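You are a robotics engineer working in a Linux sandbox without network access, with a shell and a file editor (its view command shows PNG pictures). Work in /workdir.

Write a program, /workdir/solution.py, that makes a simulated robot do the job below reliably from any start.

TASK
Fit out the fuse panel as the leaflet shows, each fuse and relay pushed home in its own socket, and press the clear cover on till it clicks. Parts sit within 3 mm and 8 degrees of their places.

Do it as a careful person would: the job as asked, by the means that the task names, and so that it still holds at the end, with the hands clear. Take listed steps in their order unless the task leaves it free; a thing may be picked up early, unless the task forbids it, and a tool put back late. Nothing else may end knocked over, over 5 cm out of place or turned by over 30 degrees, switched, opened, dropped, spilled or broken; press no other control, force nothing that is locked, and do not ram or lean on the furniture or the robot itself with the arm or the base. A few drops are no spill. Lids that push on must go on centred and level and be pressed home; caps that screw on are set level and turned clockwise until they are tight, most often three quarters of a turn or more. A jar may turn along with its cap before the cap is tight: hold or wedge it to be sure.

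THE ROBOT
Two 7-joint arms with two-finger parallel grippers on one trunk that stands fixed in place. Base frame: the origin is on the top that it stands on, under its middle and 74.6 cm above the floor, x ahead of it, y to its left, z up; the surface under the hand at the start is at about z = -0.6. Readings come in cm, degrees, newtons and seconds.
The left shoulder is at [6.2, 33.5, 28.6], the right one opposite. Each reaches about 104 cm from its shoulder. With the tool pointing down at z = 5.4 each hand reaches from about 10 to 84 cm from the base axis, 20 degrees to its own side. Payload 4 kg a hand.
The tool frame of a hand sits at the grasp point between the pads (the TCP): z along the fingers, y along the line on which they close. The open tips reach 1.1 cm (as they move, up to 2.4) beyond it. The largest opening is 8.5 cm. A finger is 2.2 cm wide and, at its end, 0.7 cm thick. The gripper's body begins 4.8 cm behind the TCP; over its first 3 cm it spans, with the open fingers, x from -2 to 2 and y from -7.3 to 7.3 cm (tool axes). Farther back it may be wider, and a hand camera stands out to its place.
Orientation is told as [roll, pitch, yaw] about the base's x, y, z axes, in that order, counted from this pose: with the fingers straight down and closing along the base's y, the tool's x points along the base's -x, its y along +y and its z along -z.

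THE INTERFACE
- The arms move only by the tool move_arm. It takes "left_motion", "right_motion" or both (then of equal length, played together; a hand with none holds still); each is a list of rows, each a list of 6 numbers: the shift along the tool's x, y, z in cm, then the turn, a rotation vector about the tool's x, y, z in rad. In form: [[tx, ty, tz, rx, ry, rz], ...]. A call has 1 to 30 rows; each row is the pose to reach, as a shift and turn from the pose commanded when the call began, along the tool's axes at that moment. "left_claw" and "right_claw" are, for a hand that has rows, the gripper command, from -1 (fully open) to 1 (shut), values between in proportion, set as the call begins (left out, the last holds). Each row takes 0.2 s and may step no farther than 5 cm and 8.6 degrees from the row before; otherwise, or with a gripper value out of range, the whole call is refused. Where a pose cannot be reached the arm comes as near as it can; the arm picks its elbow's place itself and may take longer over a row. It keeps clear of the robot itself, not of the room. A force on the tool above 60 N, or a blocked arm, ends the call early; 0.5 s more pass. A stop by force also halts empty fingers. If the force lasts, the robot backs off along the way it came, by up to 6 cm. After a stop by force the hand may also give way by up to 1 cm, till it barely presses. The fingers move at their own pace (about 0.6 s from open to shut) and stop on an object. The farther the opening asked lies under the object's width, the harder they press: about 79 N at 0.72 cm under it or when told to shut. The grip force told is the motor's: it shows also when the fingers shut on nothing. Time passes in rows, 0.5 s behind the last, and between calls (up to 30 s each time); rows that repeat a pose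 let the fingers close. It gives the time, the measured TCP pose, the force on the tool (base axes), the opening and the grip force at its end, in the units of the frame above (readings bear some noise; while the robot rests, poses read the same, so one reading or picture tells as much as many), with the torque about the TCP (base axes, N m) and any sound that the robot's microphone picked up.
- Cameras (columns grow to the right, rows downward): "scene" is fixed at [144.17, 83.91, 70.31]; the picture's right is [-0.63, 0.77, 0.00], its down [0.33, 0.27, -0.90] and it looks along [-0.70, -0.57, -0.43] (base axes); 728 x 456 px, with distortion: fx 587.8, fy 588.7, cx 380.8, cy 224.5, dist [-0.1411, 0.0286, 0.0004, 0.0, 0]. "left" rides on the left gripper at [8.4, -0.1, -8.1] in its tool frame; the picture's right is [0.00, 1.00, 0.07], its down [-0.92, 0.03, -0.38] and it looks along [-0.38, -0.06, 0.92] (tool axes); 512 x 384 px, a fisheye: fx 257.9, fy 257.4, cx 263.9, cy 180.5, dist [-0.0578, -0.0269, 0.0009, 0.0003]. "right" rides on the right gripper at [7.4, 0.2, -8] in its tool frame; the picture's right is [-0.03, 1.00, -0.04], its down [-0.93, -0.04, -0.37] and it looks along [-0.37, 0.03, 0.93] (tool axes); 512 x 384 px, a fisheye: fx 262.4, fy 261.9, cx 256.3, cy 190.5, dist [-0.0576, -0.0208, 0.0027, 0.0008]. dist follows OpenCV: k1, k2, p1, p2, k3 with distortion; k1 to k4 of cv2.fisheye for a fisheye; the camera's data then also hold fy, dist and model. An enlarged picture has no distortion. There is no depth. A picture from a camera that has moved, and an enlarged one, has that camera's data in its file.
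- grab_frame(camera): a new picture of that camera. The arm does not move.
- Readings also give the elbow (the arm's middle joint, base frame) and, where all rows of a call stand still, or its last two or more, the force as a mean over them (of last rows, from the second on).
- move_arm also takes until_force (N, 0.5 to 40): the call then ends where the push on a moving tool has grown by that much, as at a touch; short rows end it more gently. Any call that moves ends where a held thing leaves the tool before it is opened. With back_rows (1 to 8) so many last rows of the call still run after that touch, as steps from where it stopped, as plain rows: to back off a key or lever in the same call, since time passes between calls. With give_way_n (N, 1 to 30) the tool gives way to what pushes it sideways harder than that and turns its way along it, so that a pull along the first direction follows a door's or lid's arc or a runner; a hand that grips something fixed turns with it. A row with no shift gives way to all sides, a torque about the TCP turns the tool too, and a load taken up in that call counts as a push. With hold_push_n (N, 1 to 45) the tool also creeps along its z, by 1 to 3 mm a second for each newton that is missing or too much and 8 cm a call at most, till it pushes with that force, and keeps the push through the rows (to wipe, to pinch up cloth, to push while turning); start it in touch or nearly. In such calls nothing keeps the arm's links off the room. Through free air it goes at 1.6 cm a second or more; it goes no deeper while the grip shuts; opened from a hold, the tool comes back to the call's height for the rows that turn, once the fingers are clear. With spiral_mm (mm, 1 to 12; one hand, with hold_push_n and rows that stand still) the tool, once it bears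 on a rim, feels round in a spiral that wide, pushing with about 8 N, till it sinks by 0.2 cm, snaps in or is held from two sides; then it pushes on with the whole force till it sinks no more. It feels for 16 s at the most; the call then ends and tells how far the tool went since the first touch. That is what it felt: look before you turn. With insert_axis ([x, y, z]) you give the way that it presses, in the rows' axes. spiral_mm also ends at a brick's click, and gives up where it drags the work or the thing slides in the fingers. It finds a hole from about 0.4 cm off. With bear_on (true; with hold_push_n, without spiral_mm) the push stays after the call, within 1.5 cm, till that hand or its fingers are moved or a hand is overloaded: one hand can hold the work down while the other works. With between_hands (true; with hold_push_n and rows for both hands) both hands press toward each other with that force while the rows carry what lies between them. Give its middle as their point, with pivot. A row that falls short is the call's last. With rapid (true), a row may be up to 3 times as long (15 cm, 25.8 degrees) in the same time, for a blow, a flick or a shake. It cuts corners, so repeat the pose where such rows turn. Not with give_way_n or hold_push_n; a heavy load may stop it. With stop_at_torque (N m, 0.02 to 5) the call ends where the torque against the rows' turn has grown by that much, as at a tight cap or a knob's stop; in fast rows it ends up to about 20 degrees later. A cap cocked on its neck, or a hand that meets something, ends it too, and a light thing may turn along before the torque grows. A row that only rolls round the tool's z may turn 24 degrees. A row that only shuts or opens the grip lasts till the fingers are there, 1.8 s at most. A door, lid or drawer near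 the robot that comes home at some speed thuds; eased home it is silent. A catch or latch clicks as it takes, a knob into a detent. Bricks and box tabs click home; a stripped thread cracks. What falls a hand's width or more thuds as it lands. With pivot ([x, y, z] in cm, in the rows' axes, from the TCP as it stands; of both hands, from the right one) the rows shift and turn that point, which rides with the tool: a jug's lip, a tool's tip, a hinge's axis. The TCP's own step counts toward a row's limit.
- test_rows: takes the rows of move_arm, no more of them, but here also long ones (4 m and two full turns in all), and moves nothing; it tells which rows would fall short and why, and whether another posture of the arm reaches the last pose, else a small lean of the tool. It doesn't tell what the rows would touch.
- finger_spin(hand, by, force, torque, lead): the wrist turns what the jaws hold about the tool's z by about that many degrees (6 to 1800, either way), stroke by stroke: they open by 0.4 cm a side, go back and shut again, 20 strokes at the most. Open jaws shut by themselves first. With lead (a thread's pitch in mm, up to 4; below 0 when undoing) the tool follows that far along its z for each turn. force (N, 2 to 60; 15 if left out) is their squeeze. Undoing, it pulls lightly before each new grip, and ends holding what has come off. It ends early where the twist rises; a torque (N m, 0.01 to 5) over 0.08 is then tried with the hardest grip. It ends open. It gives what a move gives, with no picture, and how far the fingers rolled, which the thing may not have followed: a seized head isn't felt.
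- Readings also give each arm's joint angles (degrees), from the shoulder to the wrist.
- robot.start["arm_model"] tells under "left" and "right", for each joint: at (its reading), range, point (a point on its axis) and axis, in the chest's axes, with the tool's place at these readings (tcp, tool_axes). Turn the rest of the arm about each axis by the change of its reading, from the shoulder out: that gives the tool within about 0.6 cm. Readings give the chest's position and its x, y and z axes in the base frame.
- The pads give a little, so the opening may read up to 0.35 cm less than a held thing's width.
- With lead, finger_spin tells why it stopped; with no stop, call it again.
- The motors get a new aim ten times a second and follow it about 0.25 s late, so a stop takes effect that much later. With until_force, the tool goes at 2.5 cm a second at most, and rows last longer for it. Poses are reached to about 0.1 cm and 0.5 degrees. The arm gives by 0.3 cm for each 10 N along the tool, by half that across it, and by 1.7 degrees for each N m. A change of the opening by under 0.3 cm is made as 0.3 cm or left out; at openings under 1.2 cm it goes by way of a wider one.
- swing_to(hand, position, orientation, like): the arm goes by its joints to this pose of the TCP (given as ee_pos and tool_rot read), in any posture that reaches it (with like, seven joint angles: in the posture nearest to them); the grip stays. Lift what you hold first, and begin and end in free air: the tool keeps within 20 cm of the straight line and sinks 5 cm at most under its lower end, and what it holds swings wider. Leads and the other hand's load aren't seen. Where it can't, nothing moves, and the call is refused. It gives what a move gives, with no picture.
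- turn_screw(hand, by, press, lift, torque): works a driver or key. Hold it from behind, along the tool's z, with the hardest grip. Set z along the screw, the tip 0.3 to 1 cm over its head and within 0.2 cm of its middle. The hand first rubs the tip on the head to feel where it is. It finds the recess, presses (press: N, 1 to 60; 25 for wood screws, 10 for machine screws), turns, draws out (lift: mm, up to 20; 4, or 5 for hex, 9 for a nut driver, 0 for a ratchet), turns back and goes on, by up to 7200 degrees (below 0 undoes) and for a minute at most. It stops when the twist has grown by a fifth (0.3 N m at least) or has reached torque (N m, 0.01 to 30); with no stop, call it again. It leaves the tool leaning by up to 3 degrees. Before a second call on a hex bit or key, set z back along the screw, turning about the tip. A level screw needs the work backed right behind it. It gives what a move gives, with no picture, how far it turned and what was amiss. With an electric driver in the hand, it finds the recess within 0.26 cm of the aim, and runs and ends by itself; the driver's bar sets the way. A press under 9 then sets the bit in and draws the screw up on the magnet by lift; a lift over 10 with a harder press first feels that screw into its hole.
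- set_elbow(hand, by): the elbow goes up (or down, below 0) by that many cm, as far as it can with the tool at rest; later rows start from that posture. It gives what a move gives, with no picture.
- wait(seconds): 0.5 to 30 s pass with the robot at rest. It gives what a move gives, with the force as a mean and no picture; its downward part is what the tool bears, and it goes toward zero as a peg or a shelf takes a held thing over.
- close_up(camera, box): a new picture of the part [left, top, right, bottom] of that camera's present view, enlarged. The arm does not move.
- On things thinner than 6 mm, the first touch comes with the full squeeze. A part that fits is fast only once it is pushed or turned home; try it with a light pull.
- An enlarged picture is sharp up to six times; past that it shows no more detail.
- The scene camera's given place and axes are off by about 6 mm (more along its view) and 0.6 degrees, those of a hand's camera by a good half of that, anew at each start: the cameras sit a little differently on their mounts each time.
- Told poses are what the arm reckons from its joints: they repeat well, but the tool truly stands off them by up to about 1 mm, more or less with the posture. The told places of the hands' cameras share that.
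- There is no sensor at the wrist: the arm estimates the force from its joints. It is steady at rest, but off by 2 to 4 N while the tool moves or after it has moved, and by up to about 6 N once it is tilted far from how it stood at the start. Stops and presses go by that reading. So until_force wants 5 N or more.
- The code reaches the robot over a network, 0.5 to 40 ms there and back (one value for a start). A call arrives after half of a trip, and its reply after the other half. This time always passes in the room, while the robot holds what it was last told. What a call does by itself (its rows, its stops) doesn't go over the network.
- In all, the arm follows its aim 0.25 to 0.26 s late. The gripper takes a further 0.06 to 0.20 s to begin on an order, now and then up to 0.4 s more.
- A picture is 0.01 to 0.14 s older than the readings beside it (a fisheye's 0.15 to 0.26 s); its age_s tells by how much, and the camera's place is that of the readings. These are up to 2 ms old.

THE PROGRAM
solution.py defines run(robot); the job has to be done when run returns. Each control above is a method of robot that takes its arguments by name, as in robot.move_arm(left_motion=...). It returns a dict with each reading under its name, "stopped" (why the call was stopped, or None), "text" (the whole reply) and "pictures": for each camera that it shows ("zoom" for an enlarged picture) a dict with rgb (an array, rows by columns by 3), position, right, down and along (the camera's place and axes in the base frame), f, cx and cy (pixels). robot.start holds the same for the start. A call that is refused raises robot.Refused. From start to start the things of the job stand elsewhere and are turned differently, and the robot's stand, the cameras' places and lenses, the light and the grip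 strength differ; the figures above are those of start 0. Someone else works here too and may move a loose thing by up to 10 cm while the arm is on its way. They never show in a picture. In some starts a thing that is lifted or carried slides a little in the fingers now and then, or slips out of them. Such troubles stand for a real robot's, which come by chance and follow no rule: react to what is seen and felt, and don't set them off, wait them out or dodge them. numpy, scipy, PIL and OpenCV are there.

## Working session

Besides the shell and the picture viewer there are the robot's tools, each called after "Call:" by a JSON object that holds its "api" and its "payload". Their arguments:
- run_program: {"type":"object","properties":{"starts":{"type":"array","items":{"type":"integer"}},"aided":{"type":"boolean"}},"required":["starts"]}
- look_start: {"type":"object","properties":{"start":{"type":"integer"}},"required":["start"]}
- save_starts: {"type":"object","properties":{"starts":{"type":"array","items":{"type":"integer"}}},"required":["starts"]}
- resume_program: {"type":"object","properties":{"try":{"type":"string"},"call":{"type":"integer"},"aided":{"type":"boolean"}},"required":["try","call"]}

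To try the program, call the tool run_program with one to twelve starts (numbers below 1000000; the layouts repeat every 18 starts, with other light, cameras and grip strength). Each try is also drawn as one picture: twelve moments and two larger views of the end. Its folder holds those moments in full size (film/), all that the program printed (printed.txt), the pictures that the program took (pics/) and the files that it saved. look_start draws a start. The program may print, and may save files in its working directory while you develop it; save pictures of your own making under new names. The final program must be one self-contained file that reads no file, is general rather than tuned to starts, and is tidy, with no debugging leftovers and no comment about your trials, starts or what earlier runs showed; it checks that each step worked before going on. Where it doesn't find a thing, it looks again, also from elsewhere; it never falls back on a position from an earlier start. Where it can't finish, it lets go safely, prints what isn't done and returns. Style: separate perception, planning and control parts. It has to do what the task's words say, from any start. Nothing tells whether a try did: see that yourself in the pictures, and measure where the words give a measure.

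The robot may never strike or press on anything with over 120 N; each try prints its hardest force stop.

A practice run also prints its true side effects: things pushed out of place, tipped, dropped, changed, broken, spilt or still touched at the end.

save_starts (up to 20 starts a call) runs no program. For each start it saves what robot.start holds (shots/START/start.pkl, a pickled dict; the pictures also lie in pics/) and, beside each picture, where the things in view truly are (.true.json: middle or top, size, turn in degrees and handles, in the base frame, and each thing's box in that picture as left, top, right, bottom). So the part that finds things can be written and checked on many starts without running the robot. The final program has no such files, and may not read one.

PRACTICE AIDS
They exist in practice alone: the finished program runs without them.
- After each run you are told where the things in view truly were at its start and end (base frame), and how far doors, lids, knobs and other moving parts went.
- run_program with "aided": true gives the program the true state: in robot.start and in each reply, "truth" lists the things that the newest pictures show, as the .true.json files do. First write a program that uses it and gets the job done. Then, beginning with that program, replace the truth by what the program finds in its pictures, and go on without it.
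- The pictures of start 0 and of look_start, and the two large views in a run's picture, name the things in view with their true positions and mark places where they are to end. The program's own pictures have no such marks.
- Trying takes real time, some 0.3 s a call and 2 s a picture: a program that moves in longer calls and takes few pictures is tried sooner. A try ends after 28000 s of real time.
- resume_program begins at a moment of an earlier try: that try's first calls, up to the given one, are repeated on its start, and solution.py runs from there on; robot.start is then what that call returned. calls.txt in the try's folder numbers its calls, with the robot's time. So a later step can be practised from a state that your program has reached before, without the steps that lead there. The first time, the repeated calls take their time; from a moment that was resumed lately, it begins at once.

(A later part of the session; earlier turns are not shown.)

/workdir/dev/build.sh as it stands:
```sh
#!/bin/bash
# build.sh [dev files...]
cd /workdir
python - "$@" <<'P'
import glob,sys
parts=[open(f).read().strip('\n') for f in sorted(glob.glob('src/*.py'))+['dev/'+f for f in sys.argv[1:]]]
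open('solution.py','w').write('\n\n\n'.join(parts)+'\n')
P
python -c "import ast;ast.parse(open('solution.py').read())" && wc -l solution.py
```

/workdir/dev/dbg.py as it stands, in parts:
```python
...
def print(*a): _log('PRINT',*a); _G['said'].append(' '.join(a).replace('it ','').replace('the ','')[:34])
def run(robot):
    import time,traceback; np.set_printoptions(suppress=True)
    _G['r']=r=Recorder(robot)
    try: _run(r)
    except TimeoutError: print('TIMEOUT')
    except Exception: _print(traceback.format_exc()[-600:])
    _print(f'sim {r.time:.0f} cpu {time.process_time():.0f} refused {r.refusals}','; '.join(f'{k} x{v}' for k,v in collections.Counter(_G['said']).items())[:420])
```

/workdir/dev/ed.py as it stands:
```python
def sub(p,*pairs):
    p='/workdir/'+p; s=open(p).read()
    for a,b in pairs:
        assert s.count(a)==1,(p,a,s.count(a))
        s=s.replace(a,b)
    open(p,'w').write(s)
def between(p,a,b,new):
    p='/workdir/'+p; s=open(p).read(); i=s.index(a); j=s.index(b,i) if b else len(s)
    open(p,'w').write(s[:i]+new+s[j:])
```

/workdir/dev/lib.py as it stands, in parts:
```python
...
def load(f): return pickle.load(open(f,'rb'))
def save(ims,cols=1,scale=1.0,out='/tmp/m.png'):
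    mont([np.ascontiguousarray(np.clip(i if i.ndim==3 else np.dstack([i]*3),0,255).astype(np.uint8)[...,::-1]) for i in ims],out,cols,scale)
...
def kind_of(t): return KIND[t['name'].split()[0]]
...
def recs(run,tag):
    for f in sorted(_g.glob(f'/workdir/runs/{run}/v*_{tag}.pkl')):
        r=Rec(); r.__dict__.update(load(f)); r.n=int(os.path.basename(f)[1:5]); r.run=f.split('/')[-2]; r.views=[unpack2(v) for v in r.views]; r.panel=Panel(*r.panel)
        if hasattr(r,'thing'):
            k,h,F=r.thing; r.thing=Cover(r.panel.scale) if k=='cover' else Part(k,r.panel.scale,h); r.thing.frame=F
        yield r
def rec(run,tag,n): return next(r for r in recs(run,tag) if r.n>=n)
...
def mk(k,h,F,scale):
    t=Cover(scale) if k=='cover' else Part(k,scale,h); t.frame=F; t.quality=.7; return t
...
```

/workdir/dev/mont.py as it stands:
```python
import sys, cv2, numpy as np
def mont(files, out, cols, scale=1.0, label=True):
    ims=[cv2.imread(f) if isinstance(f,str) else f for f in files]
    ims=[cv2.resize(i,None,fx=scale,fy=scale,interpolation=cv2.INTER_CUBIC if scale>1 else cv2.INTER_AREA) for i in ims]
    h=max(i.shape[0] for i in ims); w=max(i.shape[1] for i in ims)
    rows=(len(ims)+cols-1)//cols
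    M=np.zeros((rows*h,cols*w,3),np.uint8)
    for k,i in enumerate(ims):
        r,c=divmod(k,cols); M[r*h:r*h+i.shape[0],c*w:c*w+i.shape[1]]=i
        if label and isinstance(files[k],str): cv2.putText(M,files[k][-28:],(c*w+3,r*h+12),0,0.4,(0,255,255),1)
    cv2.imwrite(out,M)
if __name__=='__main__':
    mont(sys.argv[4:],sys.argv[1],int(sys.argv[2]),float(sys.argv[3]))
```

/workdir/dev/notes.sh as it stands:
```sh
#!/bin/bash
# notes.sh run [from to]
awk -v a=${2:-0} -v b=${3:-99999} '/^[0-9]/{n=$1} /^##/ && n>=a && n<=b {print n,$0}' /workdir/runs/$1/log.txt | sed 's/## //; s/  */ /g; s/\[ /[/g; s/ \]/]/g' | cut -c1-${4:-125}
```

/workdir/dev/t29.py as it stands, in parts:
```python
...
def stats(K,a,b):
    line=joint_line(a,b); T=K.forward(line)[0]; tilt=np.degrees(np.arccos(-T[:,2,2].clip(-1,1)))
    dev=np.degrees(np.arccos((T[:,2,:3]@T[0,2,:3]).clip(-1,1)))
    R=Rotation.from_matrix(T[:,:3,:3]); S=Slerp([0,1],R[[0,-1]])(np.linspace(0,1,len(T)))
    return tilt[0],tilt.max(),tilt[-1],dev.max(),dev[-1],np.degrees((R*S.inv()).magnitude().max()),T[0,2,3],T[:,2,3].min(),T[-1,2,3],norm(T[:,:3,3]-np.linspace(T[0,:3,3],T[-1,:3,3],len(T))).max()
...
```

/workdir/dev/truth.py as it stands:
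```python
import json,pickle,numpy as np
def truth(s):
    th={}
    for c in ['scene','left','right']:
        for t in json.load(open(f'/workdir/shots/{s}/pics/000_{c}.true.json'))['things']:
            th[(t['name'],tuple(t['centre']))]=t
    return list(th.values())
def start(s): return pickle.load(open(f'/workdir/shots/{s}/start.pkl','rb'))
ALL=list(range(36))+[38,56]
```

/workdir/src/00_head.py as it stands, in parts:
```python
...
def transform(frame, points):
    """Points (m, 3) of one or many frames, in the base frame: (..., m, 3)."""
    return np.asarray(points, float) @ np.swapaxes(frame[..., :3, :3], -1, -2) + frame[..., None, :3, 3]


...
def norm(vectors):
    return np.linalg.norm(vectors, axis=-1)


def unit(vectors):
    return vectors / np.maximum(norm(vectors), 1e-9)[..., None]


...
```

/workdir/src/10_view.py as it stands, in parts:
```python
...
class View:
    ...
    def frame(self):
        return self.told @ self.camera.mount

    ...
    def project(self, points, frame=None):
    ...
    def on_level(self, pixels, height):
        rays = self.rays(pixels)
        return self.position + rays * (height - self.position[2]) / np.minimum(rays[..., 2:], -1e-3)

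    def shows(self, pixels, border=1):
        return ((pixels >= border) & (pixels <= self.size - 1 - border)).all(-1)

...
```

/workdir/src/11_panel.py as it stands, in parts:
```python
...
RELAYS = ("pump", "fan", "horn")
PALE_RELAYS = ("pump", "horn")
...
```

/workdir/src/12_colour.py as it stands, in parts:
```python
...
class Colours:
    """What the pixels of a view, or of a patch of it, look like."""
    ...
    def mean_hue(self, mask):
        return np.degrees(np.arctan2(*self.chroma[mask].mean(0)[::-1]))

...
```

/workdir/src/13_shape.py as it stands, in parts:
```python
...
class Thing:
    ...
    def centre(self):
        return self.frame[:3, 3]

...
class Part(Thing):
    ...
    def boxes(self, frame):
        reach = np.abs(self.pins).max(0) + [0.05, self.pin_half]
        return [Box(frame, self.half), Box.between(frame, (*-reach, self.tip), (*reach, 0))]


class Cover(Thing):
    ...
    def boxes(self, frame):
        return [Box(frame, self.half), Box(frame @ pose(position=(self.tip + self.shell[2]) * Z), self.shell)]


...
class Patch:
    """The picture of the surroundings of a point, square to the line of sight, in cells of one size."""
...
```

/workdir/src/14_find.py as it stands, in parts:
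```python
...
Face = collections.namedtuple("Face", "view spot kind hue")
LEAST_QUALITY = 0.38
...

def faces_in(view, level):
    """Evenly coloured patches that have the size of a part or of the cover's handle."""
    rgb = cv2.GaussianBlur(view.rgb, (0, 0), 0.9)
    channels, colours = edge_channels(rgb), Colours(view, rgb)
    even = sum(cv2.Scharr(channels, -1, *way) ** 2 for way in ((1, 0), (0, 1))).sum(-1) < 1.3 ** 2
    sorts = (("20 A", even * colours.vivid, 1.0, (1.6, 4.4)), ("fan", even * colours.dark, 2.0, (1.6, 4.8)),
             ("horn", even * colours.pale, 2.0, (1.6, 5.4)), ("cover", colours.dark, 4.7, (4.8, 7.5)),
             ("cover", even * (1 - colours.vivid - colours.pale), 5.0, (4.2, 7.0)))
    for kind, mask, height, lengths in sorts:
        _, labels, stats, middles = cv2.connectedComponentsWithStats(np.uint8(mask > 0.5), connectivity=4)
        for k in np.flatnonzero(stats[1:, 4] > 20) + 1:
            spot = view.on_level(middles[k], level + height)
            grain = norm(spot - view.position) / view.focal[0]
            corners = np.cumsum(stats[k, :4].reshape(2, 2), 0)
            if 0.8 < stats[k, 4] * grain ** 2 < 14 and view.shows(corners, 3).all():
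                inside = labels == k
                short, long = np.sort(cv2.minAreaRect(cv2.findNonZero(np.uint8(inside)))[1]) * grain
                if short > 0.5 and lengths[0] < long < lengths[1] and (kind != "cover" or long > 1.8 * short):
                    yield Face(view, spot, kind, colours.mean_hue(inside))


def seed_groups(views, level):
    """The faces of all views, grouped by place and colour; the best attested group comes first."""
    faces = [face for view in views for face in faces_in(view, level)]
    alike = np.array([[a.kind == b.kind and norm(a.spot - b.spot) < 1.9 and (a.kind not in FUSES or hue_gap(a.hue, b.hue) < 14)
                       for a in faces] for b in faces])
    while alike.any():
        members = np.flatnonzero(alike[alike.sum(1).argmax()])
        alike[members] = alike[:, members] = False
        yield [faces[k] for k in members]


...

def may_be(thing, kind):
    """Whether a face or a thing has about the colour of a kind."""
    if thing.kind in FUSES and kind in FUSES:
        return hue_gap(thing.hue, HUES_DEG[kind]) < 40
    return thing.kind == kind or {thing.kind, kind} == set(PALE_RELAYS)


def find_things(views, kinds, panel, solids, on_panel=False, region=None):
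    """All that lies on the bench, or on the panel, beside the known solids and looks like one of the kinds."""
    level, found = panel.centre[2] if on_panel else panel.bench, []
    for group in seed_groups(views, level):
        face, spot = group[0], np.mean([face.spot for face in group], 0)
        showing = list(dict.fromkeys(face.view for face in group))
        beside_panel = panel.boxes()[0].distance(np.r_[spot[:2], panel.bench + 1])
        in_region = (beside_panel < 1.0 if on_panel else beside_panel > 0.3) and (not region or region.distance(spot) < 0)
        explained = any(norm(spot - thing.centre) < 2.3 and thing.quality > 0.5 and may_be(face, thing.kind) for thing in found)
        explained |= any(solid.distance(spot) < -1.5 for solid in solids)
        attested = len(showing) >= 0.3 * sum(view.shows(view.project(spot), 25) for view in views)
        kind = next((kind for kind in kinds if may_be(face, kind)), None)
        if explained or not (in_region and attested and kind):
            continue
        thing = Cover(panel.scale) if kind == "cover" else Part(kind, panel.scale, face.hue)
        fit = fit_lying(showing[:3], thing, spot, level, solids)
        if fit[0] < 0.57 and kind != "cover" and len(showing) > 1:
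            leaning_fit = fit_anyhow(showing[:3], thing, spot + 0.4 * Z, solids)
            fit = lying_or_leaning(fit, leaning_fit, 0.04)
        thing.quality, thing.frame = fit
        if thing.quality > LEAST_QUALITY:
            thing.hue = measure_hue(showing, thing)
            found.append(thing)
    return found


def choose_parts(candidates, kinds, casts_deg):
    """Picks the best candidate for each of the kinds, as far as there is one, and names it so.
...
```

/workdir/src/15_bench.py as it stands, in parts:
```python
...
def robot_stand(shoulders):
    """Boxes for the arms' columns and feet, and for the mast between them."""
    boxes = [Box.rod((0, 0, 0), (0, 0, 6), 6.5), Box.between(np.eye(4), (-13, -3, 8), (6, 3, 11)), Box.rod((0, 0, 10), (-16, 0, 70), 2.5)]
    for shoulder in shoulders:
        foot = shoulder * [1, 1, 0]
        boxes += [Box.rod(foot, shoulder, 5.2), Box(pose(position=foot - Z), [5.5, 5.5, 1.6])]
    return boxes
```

```bash
cd /workdir/dev && cat > t43.py <<'E'
from lib import *
r=rec('015_start15','survey',0); p=r.panel; c=np.array([85.5,6,3.7])
for v in r.views:
    if v.shows(v.project(c),25):
        rgb=cv2.GaussianBlur(v.rgb,(0,0),.9); C=Colours(v,rgb); n,L,S,M=cv2.connectedComponentsWithStats(np.uint8(C.dark>.5),connectivity=4)
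        k=1+np.argmin(norm(M[1:]-v.project(c))); g=norm(c-v.position)/v.focal[0]
        print(v.on_level(M[k],p.bench+4.7).round(1),round(S[k,4]*g*g,1),(np.sort(cv2.minAreaRect(cv2.findNonZero(np.uint8(L==k)))[1])*g).round(1))
E
python t43.py; grep -n "dark" ../src/12_colour.py
```

```text
[83.   5.7  3.9] 25.4 [ 2.7 10.5]
[82.8  6.   3.9] 24.3 [ 2.8 10.5]
[82.9  5.6  3.9] 28.4 [4.2 8.9]
54:        self.dark = ramp(self.light, -0.3, -0.55) * ramp(self.strength, 0.45, 0.3)
67:        return self.pale if part.kind in PALE_RELAYS else self.dark
```

```bash
cd /workdir/dev && cat > e.py <<'E'
from ed import *
sub('src/14_find.py',('("cover", colours.dark, 4.7, (4.8, 7.5))','("cover", dark_bars, 4.7, (4.8, 7.5))'),
('''    sorts = (''','''    dark_bars = cv2.morphologyEx(np.float32(colours.light), cv2.MORPH_BLACKHAT, np.ones((31, 31)))
    sorts = ('''))
E
python e.py; cat > t43.py <<'E'
from lib import *
import glob
for f in sorted(glob.glob('/workdir/runs/015_*')):
    r=rec(f.split('/')[-1],'survey',0); p=r.panel
    print(r.run[9:],[round(float(t.quality),2) for t in find_things(r.views,['cover'],p,p.boxes()+robot_stand([])[:1])],end='; ')
E
python t43.py; ./build.sh rec.py dbg.py
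```

```text
0 [0.72, 0.41]; 1 [0.64]; 10 [0.64, 0.38]; 14 [0.69]; 15 []; 16 [0.73]; 17 [0.64]; 20 [0.61]; 3 [0.68, 0.42, 0.38]; 5 [0.69]; 8 [0.73]; 9 [0.67]; 2274 solution.py
```

```bash
cd /workdir/dev && cat > t44.py <<'E'
from lib import *
r=rec('015_start15','survey',0); p=r.panel; c=np.array([85.5,6,3.7])
for v in r.views:
    if v.shows(v.project(c),25):
        rgb=cv2.GaussianBlur(v.rgb,(0,0),.9); C=Colours(v,rgb); B=cv2.morphologyEx(np.float32(C.light), cv2.MORPH_BLACKHAT, np.ones((31, 31))); o=[]
        g=norm(c-v.position)/v.focal[0]
        for th in (.25,.35,.5):
            n,L,S,M=cv2.connectedComponentsWithStats(np.uint8(B>th),connectivity=4); k=1+np.argmin(norm(M[1:]-v.project(c)))
            o.append((round(float(S[k,4]*g*g),1),(np.sort(cv2.minAreaRect(cv2.findNonZero(np.uint8(L==k)))[1])*g).round(1).tolist()))
        print(round(g,3),round(float(unit(c-v.position)@v.frame[:3,2]),2),o)
E
python t44.py
```

```text
0.106 0.74 [(26.9, [3.1, 11.1]), (25.9, [3.0, 11.0]), (24.6, [2.9, 10.9])]
0.111 0.75 [(23.3, [2.8, 10.6]), (21.7, [2.7, 10.5]), (20.0, [2.3, 9.2])]
0.115 0.73 [(26.9, [3.2, 8.8]), (26.1, [3.2, 8.8]), (25.1, [3.1, 8.7])]
```

```bash
cd /workdir/dev && grep -n -A6 "def on_level" ../src/10_view.py && cat > e.py <<'E'
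from ed import *
between('src/14_find.py','            spot = view.on_level(middles[k], level + height)','def seed_groups','''            if stats[k, 4] < 6000 and view.shows(np.cumsum(stats[k, :4].reshape(2, 2), 0), 3).all():
                spot, inside = view.on_level(middles[k], level + height), labels == k
                area, short, long = apparent_size(view, inside, spot)
                if 0.7 < area < 14 and short > 0.45 and lengths[0] < long < lengths[1] and (kind != "cover" or long > 1.8 * short):
                    yield Face(view, spot, kind, colours.mean_hue(inside))


''')
sub('src/14_find.py',('def faces_in(','''def apparent_size(view, mask, spot):
    """Area, width and length of a patch of the picture that lies at a spot, square to the line of sight."""
    across = np.linalg.svd((spot - view.position)[:, None])[0][:, 1:]
    to_cm = np.linalg.inv(view.project(spot + across.T) - view.project(spot))
    points = np.float32(np.argwhere(mask)[:, ::-1] @ to_cm)
    return len(points) * abs(np.linalg.det(to_cm)), *sorted(cv2.minAreaRect(points)[1])


def faces_in('''),('(1.6, 4.4)','(1.5, 4.2)'),('(1.6, 4.8)','(1.5, 4.6)'),('(1.6, 5.4)','(1.5, 5.2)'),
('("cover", dark_bars, 4.7, (4.8, 7.5))','("cover", colours.dark, 4.7, (4.5, 7.5))'),('(4.2, 7.0)','(3.9, 7.0)'),
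('''    dark_bars = cv2.morphologyEx(np.float32(colours.light), cv2.MORPH_BLACKHAT, np.ones((31, 31)))
''',''))
E
python e.py; cat > t45.py <<'E'
from lib import *
import glob
from multiprocessing import Pool
def job(f):
    r=rec(f.split('/')[-1],'survey',0); p=r.panel; t0=time.time(); C=find_things(r.views,r.kinds,p,p.boxes()+robot_stand([])[:1]); ch=choose_parts(C,r.kinds,range(-15,16,5))
    T=truth(int(f.split('start')[1])%18); bad=[]
    for t in ch:
        if t.kind=='cover': continue
        u=min(T,key=lambda u:norm(u['centre']-t.centre))
        if norm(u['centre']-t.centre)>1.6 or (kind_of(u)!=t.kind and t.kind not in PALE_RELAYS): bad.append((t.kind,t.centre.round(),round(t.quality,2)))
    return f"{r.run[9:]} n{len(C)}/{len(ch)} cover {[round(float(t.quality),2) for t in ch if t.kind=='cover']} min {min(t.quality for t in ch):.2f} {time.time()-t0:.0f}s {bad or ''}"
cv2.setNumThreads(1)
with Pool(2) as P: print('; '.join(P.map(job,sorted(glob.glob('/workdir/runs/'+sys.argv[1])))))
E
OMP_NUM_THREADS=1 python t45.py '015_*'
```

```text
52:    def on_level(self, pixels, height):
53-        rays = self.rays(pixels)
54-        return self.position + rays * (height - self.position[2]) / np.minimum(rays[..., 2:], -1e-3)
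55-
56-    def shows(self, pixels, border=1):
57-        return ((pixels >= border) & (pixels <= self.size - 1 - border)).all(-1)
58-
0 n26/17 cover [0.71] min 0.68 26s ; 1 n26/17 cover [0.67] min 0.59 30s ; 10 n24/17 cover [0.64] min 0.49 47s ; 14 n22/17 cover [0.66] min 0.61 19s ; 15 n24/17 cover [0.77] min 0.60 30s ; 16 n24/17 cover [0.73] min 0.63 21s ; 17 n18/17 cover [0.61] min 0.61 17s ; 20 n23/17 cover [0.62] min 0.61 29s [('pump', array([67., 23.,  1.]), np.float64(0.61))]; 3 n20/17 cover [0.65] min 0.61 16s ; 5 n20/16 cover [0.69] min 0.63 24s ; 8 n21/17 cover [0.73] min 0.60 27s ; 9 n22/17 cover [0.68] min 0.64 30s 
```

```bash
cd /workdir/dev && cat > t44.py <<'E'
from lib import *
r=rec('015_start5','survey',0); p=r.panel
C=find_things(r.views,r.kinds,p,p.boxes()+robot_stand([])[:1]); ch=choose_parts(C,r.kinds,range(-15,16,5)); G=list(seed_groups(r.views,p.bench))
for u in truth(5):
    c=np.array(u['centre'])
    if min(norm(t.centre-c) for t in ch)>1.6:
        print(u['name'],c,u['tilt'],[(t.kind,round(t.quality,2)) for t in C if norm(t.centre-c)<3],[(g[0].kind,len(g)) for g in G if norm(g[0].spot-c)<3])
        save([Patch(v,c,60,.07).rgb for v in r.views if v.shows(v.project(c),5)],8)
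E
python t44.py
```

```text
pump relay [43.4 16.8  0.5] 90 [('pump', np.float64(0.61)), ('fan', np.float64(0.64))] [('horn', 3), ('fan', 2)]
```

View /tmp/m.png

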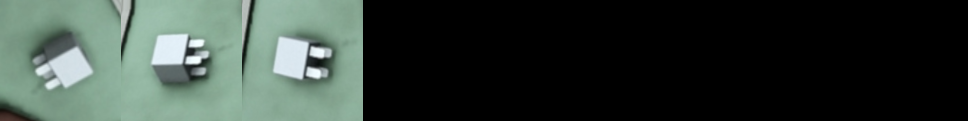

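```bash
cd /workdir/dev && cat > e.py <<'E'
from ed import *
sub('src/14_find.py',('def may_be(','''def upper_lightness(views, part):
    """How light the face of a part is that looks upward most."""
    normals = np.vstack([np.eye(3), -np.eye(3)])
    normal = normals[(normals @ part.frame[2, :3]).argmax()]
    middle = transform(part.frame, [normal * part.half])[0]
    return np.median([Colours(view, Patch(view, middle, 5, 0.1).rgb).light for view in views])


def may_be('''))
E
python e.py; cat > t44.py <<'E'
from lib import *
out=collections.defaultdict(list)
for r in recs('01[456]_*','survey'):
    if len(r.kinds)<5 or not os.path.exists(f'/workdir/runs/{r.run}/stock.pkl'): continue
    for k,h,F,q in load(f'/workdir/runs/{r.run}/stock.pkl')['loose']:
        if k in RELAYS:
            t=mk(k,h,F,r.panel.scale); out[k]+=[upper_lightness([v],t) for v in r.views if v.shows(v.project(t.centre),25)]
for k,v in out.items(): print(k,len(v),np.percentile(v,[0,3,10,50,90,97,100]).round(2))
E
python t44.py; grep -n "self.pale\|self.light" ../src/12_colour.py
```

```text
45:        self.light = tone[..., 2] - palette.bench_brightness(view)
51:                              ramp(self.strength - bench_strength, 0.1, 0.3) * ramp(self.light, -0.9, -0.5))
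53:        self.pale = neutral * ramp(self.light, -0.25, 0.05)
54:        self.dark = ramp(self.light, -0.3, -0.55) * ramp(self.strength, 0.45, 0.3)
55:        self.wood = (hue_gap(self.hue, -55) < 35) & (self.strength > 0.13) & (self.light > -0.45)
59:                      & (np.abs(self.light + 0.1) < 0.45))
67:        return self.pale if part.kind in PALE_RELAYS else self.darkTraceback (most recent call last):
  File "/workdir/dev/t44.py", line 4, in <module>
    if len(r.kinds)<5 or not os.path.exists(f'/workdir/runs/{r.run}/stock.pkl'): continue
           ^^^^^^^
AttributeError: 'Rec' object has no attribute 'kinds'
```

```bash
cd /workdir/dev && sed -i 's/01\[456\]/01[56]/' t44.py && python t44.py
```

```text
fan 108 [-0.99 -0.95 -0.92 -0.77 -0.57 -0.48 -0.46]
pump 58 [0.14 0.17 0.2  0.33 0.46 0.5  0.51]
horn 62 [-0.16  0.3   0.36  0.44  0.56  0.61  0.63]
```

```bash
cd /workdir/dev && cat > e.py <<'E'
from ed import *
sub('src/14_find.py',('''        if thing.quality > LEAST_QUALITY:
            thing.hue''','''        if thing.quality > LEAST_QUALITY and (kind not in RELAYS or is_pale(showing, thing) == (kind in PALE_RELAYS)):
            thing.hue'''),
('''def upper_lightness(views, part):
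    """How light the face of a part is that looks upward most."""''','''def is_pale(views, part):
    """Goes by the face that looks upward most: the sides of a pale relay may lie in deep shade."""'''),
('.light for view in views])\n\n\ndef may_be','.light for view in views]) > -0.18\n\n\ndef may_be'))
E
python e.py; cat > chk.py <<'E'
import ast,builtins
src=open('/workdir/solution.py').read(); t=ast.parse(src)
defined=set()
for n in ast.walk(t):
    if isinstance(n,(ast.FunctionDef,ast.ClassDef)): defined.add(n.name)
    if isinstance(n,ast.Name) and isinstance(n.ctx,ast.Store): defined.add(n.id)
    if isinstance(n,ast.arg): defined.add(n.arg)
    if isinstance(n,ast.alias): defined.add((n.asname or n.name).split('.')[0])
    if isinstance(n,ast.ExceptHandler) and n.name: defined.add(n.name)
used={n.id for n in ast.walk(t) if isinstance(n,ast.Name) and isinstance(n.ctx,ast.Load)}
attrs={n.attr for n in ast.walk(t) if isinstance(n,ast.Attribute)}
print('undefined',used-defined-set(dir(builtins)),'unused',defined-used-attrs)
E
./build.sh; python chk.py; ./build.sh rec.py dbg.py; OMP_NUM_THREADS=1 python t45.py '015_start[59]'
```

```text
2199 solution.py
undefined set() unused {'_', 'run'}
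2286 solution.py
5 n19/17 cover [0.69] min 0.61 25s ; 9 n21/17 cover [0.68] min 0.64 31s 
```

Call:
{"api": "run_program", "payload": {"starts": [15,2,4,6,7,11,12,13], "aided": true}}

```text
start 15: the program ran to its end; ended at 2600 s after 1514 calls; force stops 0; side effects: none; picture: runs/018_start15/film.png
truly, at the start (base frame, cm): fifty amp blade fuse middle [24.7, -17.4, -0.5], turned -161.0 degrees; twenty amp blade fuse middle [16.2, -16.5, -0.5], turned 121.0 degrees; thirty amp blade fuse middle [39.1, -16.0, -0.5], turned -3.0 degrees; sixty amp blade fuse middle [32.1, -14.0, -0.5], turned -80.0 degrees; forty amp blade fuse middle [47.5, 14.6, -0.5], turned 156.0 degrees; twenty amp blade fuse middle [54.9, 10.5, -0.5], turned 44.0 degrees; thirty amp blade fuse middle [38.8, -0.9, 0.3], turned -3.0 degrees; forty amp blade fuse middle [25.7, -10.8, -0.5], turned 100.0 degrees; twenty amp blade fuse middle [33.1, 5.4, 1.3], turned 175.0 degrees; fifty amp blade fuse middle [24.4, 13.5, -0.5], turned -170.0 degrees; thirty amp blade fuse middle [14.6, 2.7, -0.5], turned -131.0 degrees; sixty amp blade fuse middle [47.9, 21.4, -0.5], turned -139.0 degrees; pump relay middle [49.0, -16.6, 0.3], turned 104.0 degrees; fan relay middle [78.4, -31.2, 0.3], turned -92.0 degrees; horn relay middle [63.2, 12.9, 0.3], turned 112.0 degrees; fan relay middle [67.8, -7.3, 0.3], turned 145.0 degrees
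truly, at the end (base frame, cm): fifty amp blade fuse middle [58.5, 2.4, 2.9], turned 177.0 degrees; twenty amp blade fuse middle [55.5, 2.6, 2.9], turned 177.0 degrees; thirty amp blade fuse middle [58.2, -1.8, 2.9], turned 177.0 degrees; sixty amp blade fuse middle [43.6, -1.0, 2.9], turned 177.0 degrees; forty amp blade fuse middle [55.3, -1.7, 2.9], turned 177.0 degrees; twenty amp blade fuse middle [43.8, 3.2, 2.9], turned 177.0 degrees; thirty amp blade fuse middle [46.5, -1.2, 2.9], turned -3.0 degrees; forty amp blade fuse middle [46.7, 3.0, 2.9], turned 177.0 degrees; twenty amp blade fuse middle [52.4, -1.5, 2.9], turned 177.0 degrees; fifty amp blade fuse middle [49.4, -1.3, 2.9], turned 177.0 degrees; thirty amp blade fuse middle [52.6, 2.7, 2.9], turned 177.0 degrees; sixty amp blade fuse middle [49.7, 2.9, 2.9], turned 177.0 degrees; pump relay middle [57.4, -6.5, 3.1], turned 177.0 degrees; fan relay middle [52.9, -6.2, 3.1], turned -3.0 degrees; horn relay middle [48.4, -6.0, 3.1], turned 177.0 degrees; fan relay middle [43.9, -5.8, 3.1], turned 177.0 degrees
sim 2600 cpu 369 refused 13 STOCK 16 x1; 20 A: is nowhere to be seen x1; 60 A: has slipped out of fingers x1; 60 A: lies a little differently x2; cover: did not snap in x1; cover: does not look as expected x1; cover: is nowhere to be seen x10; TIMEOUT x1

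start 2: the program ran to its end; ended at 1529 s after 809 calls; force stops 0; side effects: none; picture: runs/018_start2/film.png
truly, at the start (base frame, cm): fifty amp blade fuse middle [70.5, 62.7, -0.5], turned 111.0 degrees; twenty amp blade fuse middle [94.8, 48.0, -0.5], turned 109.0 degrees; thirty amp blade fuse middle [49.3, 43.2, -0.5], turned -37.0 degrees; sixty amp blade fuse middle [72.7, 19.2, -0.5], turned 128.0 degrees; forty amp blade fuse middle [60.6, 46.4, -0.5], turned 85.0 degrees; twenty amp blade fuse middle [86.6, 27.0, -0.5], turned -10.0 degrees; thirty amp blade fuse middle [89.7, 36.0, -0.5], turned -54.0 degrees; forty amp blade fuse middle [81.3, 62.9, -0.5], turned -171.0 degrees; twenty amp blade fuse middle [71.6, 55.9, -0.5], turned 52.0 degrees; fifty amp blade fuse middle [76.5, 33.7, 0.2], turned 38.0 degrees; thirty amp blade fuse middle [90.7, 55.6, -0.5], turned 34.0 degrees; sixty amp blade fuse middle [98.0, 32.4, -0.5], turned -160.0 degrees; pump relay middle [43.1, 25.5, 0.3], turned 166.0 degrees; fan relay middle [20.6, 29.9, 0.3], turned -139.0 degrees; horn relay middle [67.9, 21.8, 0.3], turned 95.0 degrees; fan relay middle [29.2, 12.4, 0.3], turned -147.0 degrees
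truly, at the end (base frame, cm): fifty amp blade fuse middle [59.6, 23.5, 2.8], turned -142.0 degrees; twenty amp blade fuse middle [61.6, 30.5, 2.8], turned -142.0 degrees; thirty amp blade fuse middle [64.2, 27.2, 2.8], turned -142.0 degrees; sixty amp blade fuse middle [66.5, 29.0, 2.9], turned -142.0 degrees; forty amp blade fuse middle [68.8, 30.8, 2.8], turned -142.0 degrees; twenty amp blade fuse middle [71.1, 32.6, 2.8], turned -142.0 degrees; thirty amp blade fuse middle [57.0, 26.8, 2.9], turned -142.0 degrees; forty amp blade fuse middle [59.3, 28.7, 2.9], turned -142.0 degrees; twenty amp blade fuse middle [61.9, 25.4, 2.8], turned -142.0 degrees; fifty amp blade fuse middle [63.9, 32.3, 2.8], turned -142.0 degrees; thirty amp blade fuse middle [66.2, 34.1, 2.8], turned -142.0 degrees; sixty amp blade fuse middle [68.5, 35.9, 2.8], turned -142.0 degrees; pump relay middle [54.6, 30.9, 3.1], turned -142.0 degrees; fan relay middle [65.1, 39.2, 3.1], turned -142.0 degrees; horn relay middle [61.6, 36.4, 3.1], turned -142.0 degrees; fan relay middle [58.1, 33.7, 3.1], turned -142.0 degrees
sim 1529 cpu 125 refused 21 horn: fingers did not close on it x1; All relays and fuses are home, and x1

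start 4: the program ran to its end; ended at 1704 s after 683 calls; force stops 0; side effects: none; picture: runs/018_start4/film.png
truly, at the start (base frame, cm): fifty amp blade fuse middle [67.6, 29.6, 0.2], turned -134.0 degrees; twenty amp blade fuse middle [62.4, 60.3, 0.2], turned 53.0 degrees; thirty amp blade fuse middle [64.5, 16.2, 0.2], turned 70.0 degrees; sixty amp blade fuse middle [83.8, 32.1, 0.2], turned 139.0 degrees; forty amp blade fuse middle [67.5, 65.7, 0.2], turned 0.0 degrees; twenty amp blade fuse middle [74.0, 70.1, 0.2], turned -124.0 degrees; thirty amp blade fuse middle [59.8, 53.0, 0.2], turned 170.0 degrees; forty amp blade fuse middle [66.5, 42.5, 0.2], turned 130.0 degrees; twenty amp blade fuse middle [54.4, 55.0, 0.2], turned 75.0 degrees; fifty amp blade fuse middle [67.4, 22.1, 0.2], turned -40.0 degrees; thirty amp blade fuse middle [58.2, 21.2, 0.2], turned 4.0 degrees; sixty amp blade fuse middle [87.3, 46.1, 0.2], turned -8.0 degrees; pump relay middle [18.3, 27.2, 0.9], turned 168.0 degrees; fan relay middle [39.0, 36.2, 0.9], turned -136.0 degrees; horn relay middle [51.4, 47.7, 0.9], turned -24.0 degrees; fan relay middle [44.7, 45.1, 0.9], turned -64.0 degrees
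truly, at the end (base frame, cm): fifty amp blade fuse middle [56.1, 34.6, 3.6], turned -136.0 degrees; twenty amp blade fuse middle [54.8, 27.4, 3.6], turned -136.0 degrees; thirty amp blade fuse middle [58.3, 36.7, 3.6], turned -136.0 degrees; sixty amp blade fuse middle [59.1, 31.6, 3.6], turned -136.0 degrees; forty amp blade fuse middle [61.2, 33.7, 3.6], turned -136.0 degrees; twenty amp blade fuse middle [54.0, 32.6, 3.6], turned -136.0 degrees; thirty amp blade fuse middle [49.7, 28.4, 3.6], turned -136.0 degrees; forty amp blade fuse middle [66.5, 42.5, 0.2], turned 130.0 degrees; twenty amp blade fuse middle [63.4, 35.7, 3.6], turned -136.0 degrees; fifty amp blade fuse middle [52.7, 25.4, 3.6], turned -136.0 degrees; thirty amp blade fuse middle [57.0, 29.5, 3.6], turned 44.0 degrees; sixty amp blade fuse middle [60.4, 38.8, 3.6], turned -136.0 degrees; pump relay middle [46.9, 32.3, 3.9], turned 44.0 degrees; fan relay middle [50.1, 35.4, 3.8], turned -136.0 degrees; horn relay middle [53.4, 38.6, 3.8], turned -136.0 degrees; fan relay middle [56.7, 41.8, 3.8], turned -136.0 degrees
sim 1704 cpu 735 refused 7 40 A: fingers cannot get at it x14; Not fitted: 40 A, cover x1

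start 6: the program ran to its end; ended at 1850 s after 922 calls; force stops 1, the hardest at 60 N; side effects: none; picture: runs/018_start6/film.png
truly, at the start (base frame, cm): fifty amp blade fuse middle [69.8, 23.1, -0.1], turned 72.0 degrees; twenty amp blade fuse middle [69.7, 59.1, -0.1], turned -116.0 degrees; thirty amp blade fuse middle [56.7, 54.9, -0.1], turned 80.0 degrees; sixty amp blade fuse middle [64.8, 56.4, -0.1], turned -54.0 degrees; forty amp blade fuse middle [72.1, 70.1, -0.1], turned -25.0 degrees; twenty amp blade fuse middle [45.3, 32.7, 0.1], turned -130.0 degrees; thirty amp blade fuse middle [82.4, 62.0, -0.1], turned 9.0 degrees; forty amp blade fuse middle [91.8, 60.2, -0.1], turned -117.0 degrees; twenty amp blade fuse middle [63.4, 21.3, -0.1], turned -81.0 degrees; fifty amp blade fuse middle [76.6, 32.2, -0.1], turned 153.0 degrees; thirty amp blade fuse middle [67.0, 49.1, -0.1], turned -64.0 degrees; sixty amp blade fuse middle [68.6, 46.6, -0.1], turned -154.0 degrees; pump relay middle [51.0, 49.3, 0.6], turned -179.0 degrees; fan relay middle [16.5, 32.5, 0.6], turned -67.0 degrees; horn relay middle [17.8, 24.1, 0.6], turned -113.0 degrees; fan relay middle [20.8, 36.5, 0.6], turned -167.0 degrees
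truly, at the end (base frame, cm): fifty amp blade fuse middle [56.7, 27.4, 3.1], turned -141.0 degrees; twenty amp blade fuse middle [58.8, 29.2, 3.1], turned -141.0 degrees; thirty amp blade fuse middle [54.1, 30.5, 3.1], turned -141.0 degrees; sixty amp blade fuse middle [65.0, 39.4, 3.1], turned -141.0 degrees; forty amp blade fuse middle [56.3, 32.3, 3.2], turned -141.0 degrees; twenty amp blade fuse middle [58.4, 34.1, 3.1], turned -141.0 degrees; thirty amp blade fuse middle [62.8, 37.6, 3.1], turned -141.0 degrees; forty amp blade fuse middle [65.3, 34.5, 3.1], turned -141.0 degrees; twenty amp blade fuse middle [67.5, 36.3, 3.1], turned -141.0 degrees; fifty amp blade fuse middle [60.6, 35.9, 3.1], turned -141.0 degrees; thirty amp blade fuse middle [61.0, 31.0, 3.1], turned -141.0 degrees; sixty amp blade fuse middle [63.2, 32.7, 3.1], turned -141.0 degrees; pump relay middle [51.7, 34.3, 3.3], turned 39.0 degrees; fan relay middle [61.6, 42.6, 3.3], turned -140.0 degrees; horn relay middle [58.3, 39.8, 3.3], turned 39.0 degrees; fan relay middle [55.0, 37.1, 3.3], turned -141.0 degrees
sim 1850 cpu 178 refused 16 pump: has slipped out of fingers x1; horn: has slipped out of fingers x1; 40 A: fingers did not close on it x1; 60 A: has slipped out of fingers x1; All relays and fuses are home, and x1

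start 7: the program ran to its end; ended at 2520 s after 1287 calls; force stops 0; side effects: none; picture: runs/018_start7/film.png
truly, at the start (base frame, cm): fifty amp blade fuse middle [39.3, 10.9, -0.5], turned -27.0 degrees; twenty amp blade fuse middle [64.0, 13.1, -0.5], turned -10.0 degrees; thirty amp blade fuse middle [21.2, 14.9, -0.5], turned -145.0 degrees; sixty amp blade fuse middle [20.5, -14.1, -0.5], turned -141.0 degrees; forty amp blade fuse middle [36.2, -13.5, -0.5], turned 23.0 degrees; twenty amp blade fuse middle [51.8, 12.6, -0.5], turned 131.0 degrees; thirty amp blade fuse middle [27.7, -9.4, -0.5], turned 62.0 degrees; forty amp blade fuse middle [39.4, -6.2, -0.3], turned -168.0 degrees; twenty amp blade fuse middle [28.3, 16.7, -0.5], turned -8.0 degrees; fifty amp blade fuse middle [17.5, 8.0, -0.5], turned 149.0 degrees; thirty amp blade fuse middle [11.5, -7.1, -0.5], turned -179.0 degrees; sixty amp blade fuse middle [43.3, -15.4, -0.5], turned 115.0 degrees; pump relay middle [75.6, -20.3, 0.2], turned 4.0 degrees; fan relay middle [63.6, -16.6, 0.2], turned 120.0 degrees; horn relay middle [50.3, -15.4, 0.2], turned 86.0 degrees; fan relay middle [69.1, -6.5, 0.2], turned -162.0 degrees
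truly, at the end (base frame, cm): fifty amp blade fuse middle [51.1, -0.1, 3.5], turned -5.0 degrees; twenty amp blade fuse middle [45.7, 4.1, 2.7], turned 176.0 degrees; thirty amp blade fuse middle [54.1, 3.5, 2.7], turned -4.0 degrees; sixty amp blade fuse middle [45.4, 0.1, 2.6], turned 176.0 degrees; forty amp blade fuse middle [56.6, -0.8, 2.6], turned 176.0 degrees; twenty amp blade fuse middle [56.9, 3.3, 2.7], turned 176.0 degrees; thirty amp blade fuse middle [48.2, -0.1, 2.7], turned 176.0 degrees; forty amp blade fuse middle [48.5, 3.9, 2.7], turned 176.0 degrees; twenty amp blade fuse middle [53.8, -0.5, 2.7], turned 176.0 degrees; fifty amp blade fuse middle [59.7, 3.1, 2.6], turned 176.0 degrees; thirty amp blade fuse middle [59.4, -1.0, 2.6], turned 176.0 degrees; sixty amp blade fuse middle [51.3, 3.7, 2.7], turned 176.0 degrees; pump relay middle [58.5, -5.4, 2.9], turned -4.0 degrees; fan relay middle [45.6, -4.4, 3.0], turned 176.0 degrees; horn relay middle [49.9, -4.7, 2.9], turned 176.0 degrees; fan relay middle [54.2, -5.1, 2.9], turned 176.0 degrees
sim 2520 cpu 150 refused 18 fan: fingers did not close on it x1; 20 A: does not stand in its socket x2; 30 A: does not stand in its socket x3; 50 A: does not stand in its socket x5; Not fitted: 50 A, cover x1

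start 11: the program ran to its end; ended at 1469 s after 752 calls; force stops 1, the hardest at 60 N; side effects: none; picture: runs/018_start11/film.png
truly, at the start (base frame, cm): fifty amp blade fuse middle [21.7, -19.8, 0.4], turned 128.0 degrees; twenty amp blade fuse middle [68.8, 9.9, 0.4], turned -125.0 degrees; thirty amp blade fuse middle [39.3, 20.6, 0.4], turned -151.0 degrees; sixty amp blade fuse middle [29.8, 19.5, 0.4], turned 27.0 degrees; forty amp blade fuse middle [40.2, -15.2, 0.4], turned 22.0 degrees; twenty amp blade fuse middle [33.1, -16.6, 0.4], turned -139.0 degrees; thirty amp blade fuse middle [29.2, -13.5, 0.4], turned 51.0 degrees; forty amp blade fuse middle [26.8, -9.3, 0.4], turned 86.0 degrees; twenty amp blade fuse middle [14.1, 6.5, 0.4], turned 92.0 degrees; fifty amp blade fuse middle [49.8, -17.6, 0.4], turned 114.0 degrees; thirty amp blade fuse middle [16.9, -1.1, 0.4], turned 62.0 degrees; sixty amp blade fuse middle [47.9, 16.0, 0.4], turned 80.0 degrees; pump relay middle [84.9, -7.1, 1.1], turned 126.0 degrees; fan relay middle [62.8, 12.2, 1.1], turned 107.0 degrees; horn relay middle [61.0, -17.4, 1.1], turned -166.0 degrees; fan relay middle [76.1, -0.1, 1.1], turned -57.0 degrees
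truly, at the end (base frame, cm): fifty amp blade fuse middle [60.5, 2.8, 3.7], turned 177.0 degrees; twenty amp blade fuse middle [54.4, -1.1, 3.7], turned 177.0 degrees; thirty amp blade fuse middle [54.6, 3.1, 3.8], turned 177.0 degrees; sixty amp blade fuse middle [45.5, -0.6, 3.7], turned 177.0 degrees; forty amp blade fuse middle [57.3, -1.3, 3.8], turned 177.0 degrees; twenty amp blade fuse middle [45.8, 3.7, 3.8], turned 177.0 degrees; thirty amp blade fuse middle [60.2, -1.4, 3.7], turned 177.0 degrees; forty amp blade fuse middle [48.7, 3.5, 3.8], turned 177.0 degrees; twenty amp blade fuse middle [57.6, 3.0, 3.8], turned 177.0 degrees; fifty amp blade fuse middle [51.4, -0.9, 3.8], turned 177.0 degrees; thirty amp blade fuse middle [48.5, -0.7, 3.8], turned 177.0 degrees; sixty amp blade fuse middle [51.7, 3.4, 3.8], turned 177.0 degrees; pump relay middle [59.4, -6.1, 4.0], turned 176.0 degrees; fan relay middle [45.8, -5.3, 4.1], turned 177.0 degrees; horn relay middle [50.3, -5.6, 4.1], turned 177.0 degrees; fan relay middle [54.9, -5.9, 4.0], turned 177.0 degrees
sim 1468 cpu 79 refused 8 All relays and fuses are home, and x1

start 12: the program ran to its end; ended at 1551 s after 804 calls; force stops 0; side effects: none; picture: runs/018_start12/film.png
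truly, at the start (base frame, cm): fifty amp blade fuse middle [50.8, -21.8, -0.6], turned -142.0 degrees; twenty amp blade fuse middle [17.8, 7.8, -0.6], turned 15.0 degrees; thirty amp blade fuse middle [40.9, -12.5, -0.6], turned 40.0 degrees; sixty amp blade fuse middle [25.9, -24.8, -0.6], turned 177.0 degrees; forty amp blade fuse middle [9.2, -10.9, -0.6], turned -130.0 degrees; twenty amp blade fuse middle [44.6, 21.8, -0.6], turned -80.0 degrees; thirty amp blade fuse middle [45.6, 4.2, -0.6], turned 166.0 degrees; forty amp blade fuse middle [15.8, -10.6, -0.6], turned 82.0 degrees; twenty amp blade fuse middle [41.6, -1.4, -0.6], turned -110.0 degrees; fifty amp blade fuse middle [40.0, -23.8, -0.6], turned 7.0 degrees; thirty amp blade fuse middle [34.1, -2.4, -0.6], turned -106.0 degrees; sixty amp blade fuse middle [34.3, -22.8, -0.6], turned -87.0 degrees; pump relay middle [55.5, 46.5, 0.1], turned -161.0 degrees; fan relay middle [43.6, 51.8, 0.1], turned 11.0 degrees; horn relay middle [18.0, 19.8, 0.1], turned 13.0 degrees; fan relay middle [23.2, 50.1, 0.1], turned 91.0 degrees
truly, at the end (base frame, cm): fifty amp blade fuse middle [30.6, 11.6, 2.6], turned -93.0 degrees; twenty amp blade fuse middle [30.7, 14.4, 2.6], turned -93.0 degrees; thirty amp blade fuse middle [31.1, 20.0, 2.6], turned -93.0 degrees; sixty amp blade fuse middle [26.6, 11.8, 2.6], turned -93.0 degrees; forty amp blade fuse middle [26.4, 9.0, 2.6], turned -93.0 degrees; twenty amp blade fuse middle [26.3, 6.2, 2.6], turned -93.0 degrees; thirty amp blade fuse middle [30.4, 8.8, 2.7], turned -93.0 degrees; forty amp blade fuse middle [30.9, 17.2, 2.6], turned -93.0 degrees; twenty amp blade fuse middle [26.9, 17.4, 2.6], turned -93.0 degrees; fifty amp blade fuse middle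 [27.1, 20.2, 2.6], turned -93.0 degrees; thirty amp blade fuse middle [26.7, 14.6, 2.6], turned -93.0 degrees; sixty amp blade fuse middle [30.3, 6.0, 2.6], turned -93.0 degrees; pump relay middle [35.5, 19.2, 2.9], turned -93.0 degrees; fan relay middle [34.8, 6.3, 2.8], turned -93.0 degrees; horn relay middle [35.0, 10.6, 2.9], turned -93.0 degrees; fan relay middle [35.3, 14.9, 2.9], turned -93.0 degrees
sim 1551 cpu 102 refused 15 fan: fingers did not close on it x1; fan: does not look as expected x1; All relays and fuses are home, and x1

start 13: the program ran to its end; ended at 2187 s after 1097 calls; force stops 2, the hardest at 60 N; side effects: none; picture: runs/018_start13/film.png
truly, at the start (base frame, cm): fifty amp blade fuse middle [59.8, 45.2, -0.4], turned -115.0 degrees; twenty amp blade fuse middle [71.0, 36.8, -0.4], turned -84.0 degrees; thirty amp blade fuse middle [70.4, 68.6, -0.4], turned 119.0 degrees; sixty amp blade fuse middle [78.4, 47.2, -0.4], turned 102.0 degrees; forty amp blade fuse middle [57.9, 61.4, -0.4], turned 91.0 degrees; twenty amp blade fuse middle [60.7, 24.5, -0.4], turned 36.0 degrees; thirty amp blade fuse middle [38.0, 40.6, -0.4], turned -93.0 degrees; forty amp blade fuse middle [60.9, 66.9, -0.4], turned 104.0 degrees; twenty amp blade fuse middle [81.0, 42.6, -0.4], turned 45.0 degrees; fifty amp blade fuse middle [54.2, 53.6, -0.4], turned -100.0 degrees; thirty amp blade fuse middle [74.0, 43.6, -0.4], turned 128.0 degrees; sixty amp blade fuse middle [46.0, 50.4, -0.4], turned -13.0 degrees; pump relay middle [32.5, 35.3, 0.3], turned 46.0 degrees; fan relay middle [37.7, 26.3, 0.3], turned 117.0 degrees; horn relay middle [23.8, 10.0, 0.3], turned 36.0 degrees; fan relay middle [14.6, 13.8,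 0.3], turned -119.0 degrees
truly, at the end (base frame, cm): fifty amp blade fuse middle [51.7, 36.2, 2.8], turned -133.0 degrees; twenty amp blade fuse middle [49.7, 34.1, 2.8], turned 47.0 degrees; thirty amp blade fuse middle [52.7, 31.3, 2.8], turned -133.0 degrees; sixty amp blade fuse middle [54.7, 33.4, 2.8], turned -133.0 degrees; forty amp blade fuse middle [104.9, 109.3, -0.1], turned -141.0 degrees; twenty amp blade fuse middle [58.5, 37.6, 2.9], turned -133.0 degrees; thirty amp blade fuse middle [45.9, 29.9, 2.8], turned 47.0 degrees; forty amp blade fuse middle [47.8, 32.1, 2.8], turned 47.0 degrees; twenty amp blade fuse middle [50.8, 29.3, 2.8], turned 47.0 degrees; fifty amp blade fuse middle [48.9, 27.2, 2.8], turned -133.0 degrees; thirty amp blade fuse middle [53.6, 38.3, 2.8], turned -133.0 degrees; sixty amp blade fuse middle [55.5, 40.4, 2.8], turned -133.0 degrees; pump relay middle [42.9, 33.5, 3.0], turned 47.0 degrees; fan relay middle [51.8, 43.0, 3.0], turned 47.0 degrees; horn relay middle [23.8, 10.0, 0.3], turned 36.0 degrees; fan relay middle [45.9, 36.7, 3.1], turned 47.0 degrees
sim 2187 cpu 182 refused 20 horn: no free way for arm x14; 20 A: does not stand in its socket x4; 40 A: does not stand in its socket x5; Not fitted: horn, 40 A, cover x1
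```

```bash
cd /workdir && for s in 7 13; do dev/notes.sh 018_start$s | grep -E "press" | awk '{printf "%s:%s/%s/%s ",$1,$3,$4,substr($5,1,1)}'; echo; done; for s in 6 11 13; do grep -h "passed its limit" runs/018_start$s/log.txt | cut -c1-90; done
```

```text
125:-0.03/29.1/T 201:-0.03/30.5/T 247:0.06/23.6/T 292:-0.02/29.6/T 334:-0.78/2.1/F 390:-0.5/0.6/F 437:-0.08/32.6/T 467:-0.06/27.8/T 510:-0.05/27.8/T 551:-0.46/1.7/F 606:-0.51/1.3/F 663:-0.46/1.3/F 724:-0.07/29.8/T 756:-0.1/32.0/T 797:-0.07/30.6/T 838:-0.1/26.4/T 882:-0.1/25.3/T 914:-0.06/31.8/T 951:-0.52/-0.7/F 994:-0.49/0.9/F 1050:-0.72/0.3/F 1094:-0.46/0.6/F 1134:-0.46/0.8/F 1225:-0.07/28.5/T 1266:-0.09/25.8/T 
124:0.04/23.2/T 165:0.12/28.6/T 193:0.04/32.9/T 220:-0.76/-0.1/F 261:-0.45/0.3/F 318:-0.7/-0.6/F 372:-0.46/0.4/F 433:0.01/28.0/T 460:0.12/17.0/T 491:0.04/29.5/T 535:0.01/33.2/T 573:0.03/23.9/T 615:0.02/20.5/T 641:-0.72/0.1/F 699:-0.48/1.3/F 739:-0.47/0.0/F 783:-0.74/-0.1/F 837:-0.48/-0.8/F 911:0.07/19.2/T 952:0.03/26.7/T 992:0.05/17.0/T 1035:0.03/24.3/T 1075:0.02/18.8/T 
270 t=540.5 move_arm left {} -> [61.6, 42.35, 7.34] [-0.5, -0.1, 129.6] F[0.1, 0.6, 2.1] o
590 t=1169.1 move_arm left {} -> [60.44, 2.75, 7.89] [-1.1, 0.5, 86.5] F[-4.3, -0.5, 1.2] 
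490 t=1004.9 move_arm left {} -> [49.74, 34.12, 6.86] [-0.1, -0.1, 137.3] F[0.3, 1.3, 0.5]
951 t=1963.2 move_arm left {} -> [48.91, 27.19, 6.85] [-0.3, 0.0, 137.3] F[1.2, -0.8, 0.1]
```

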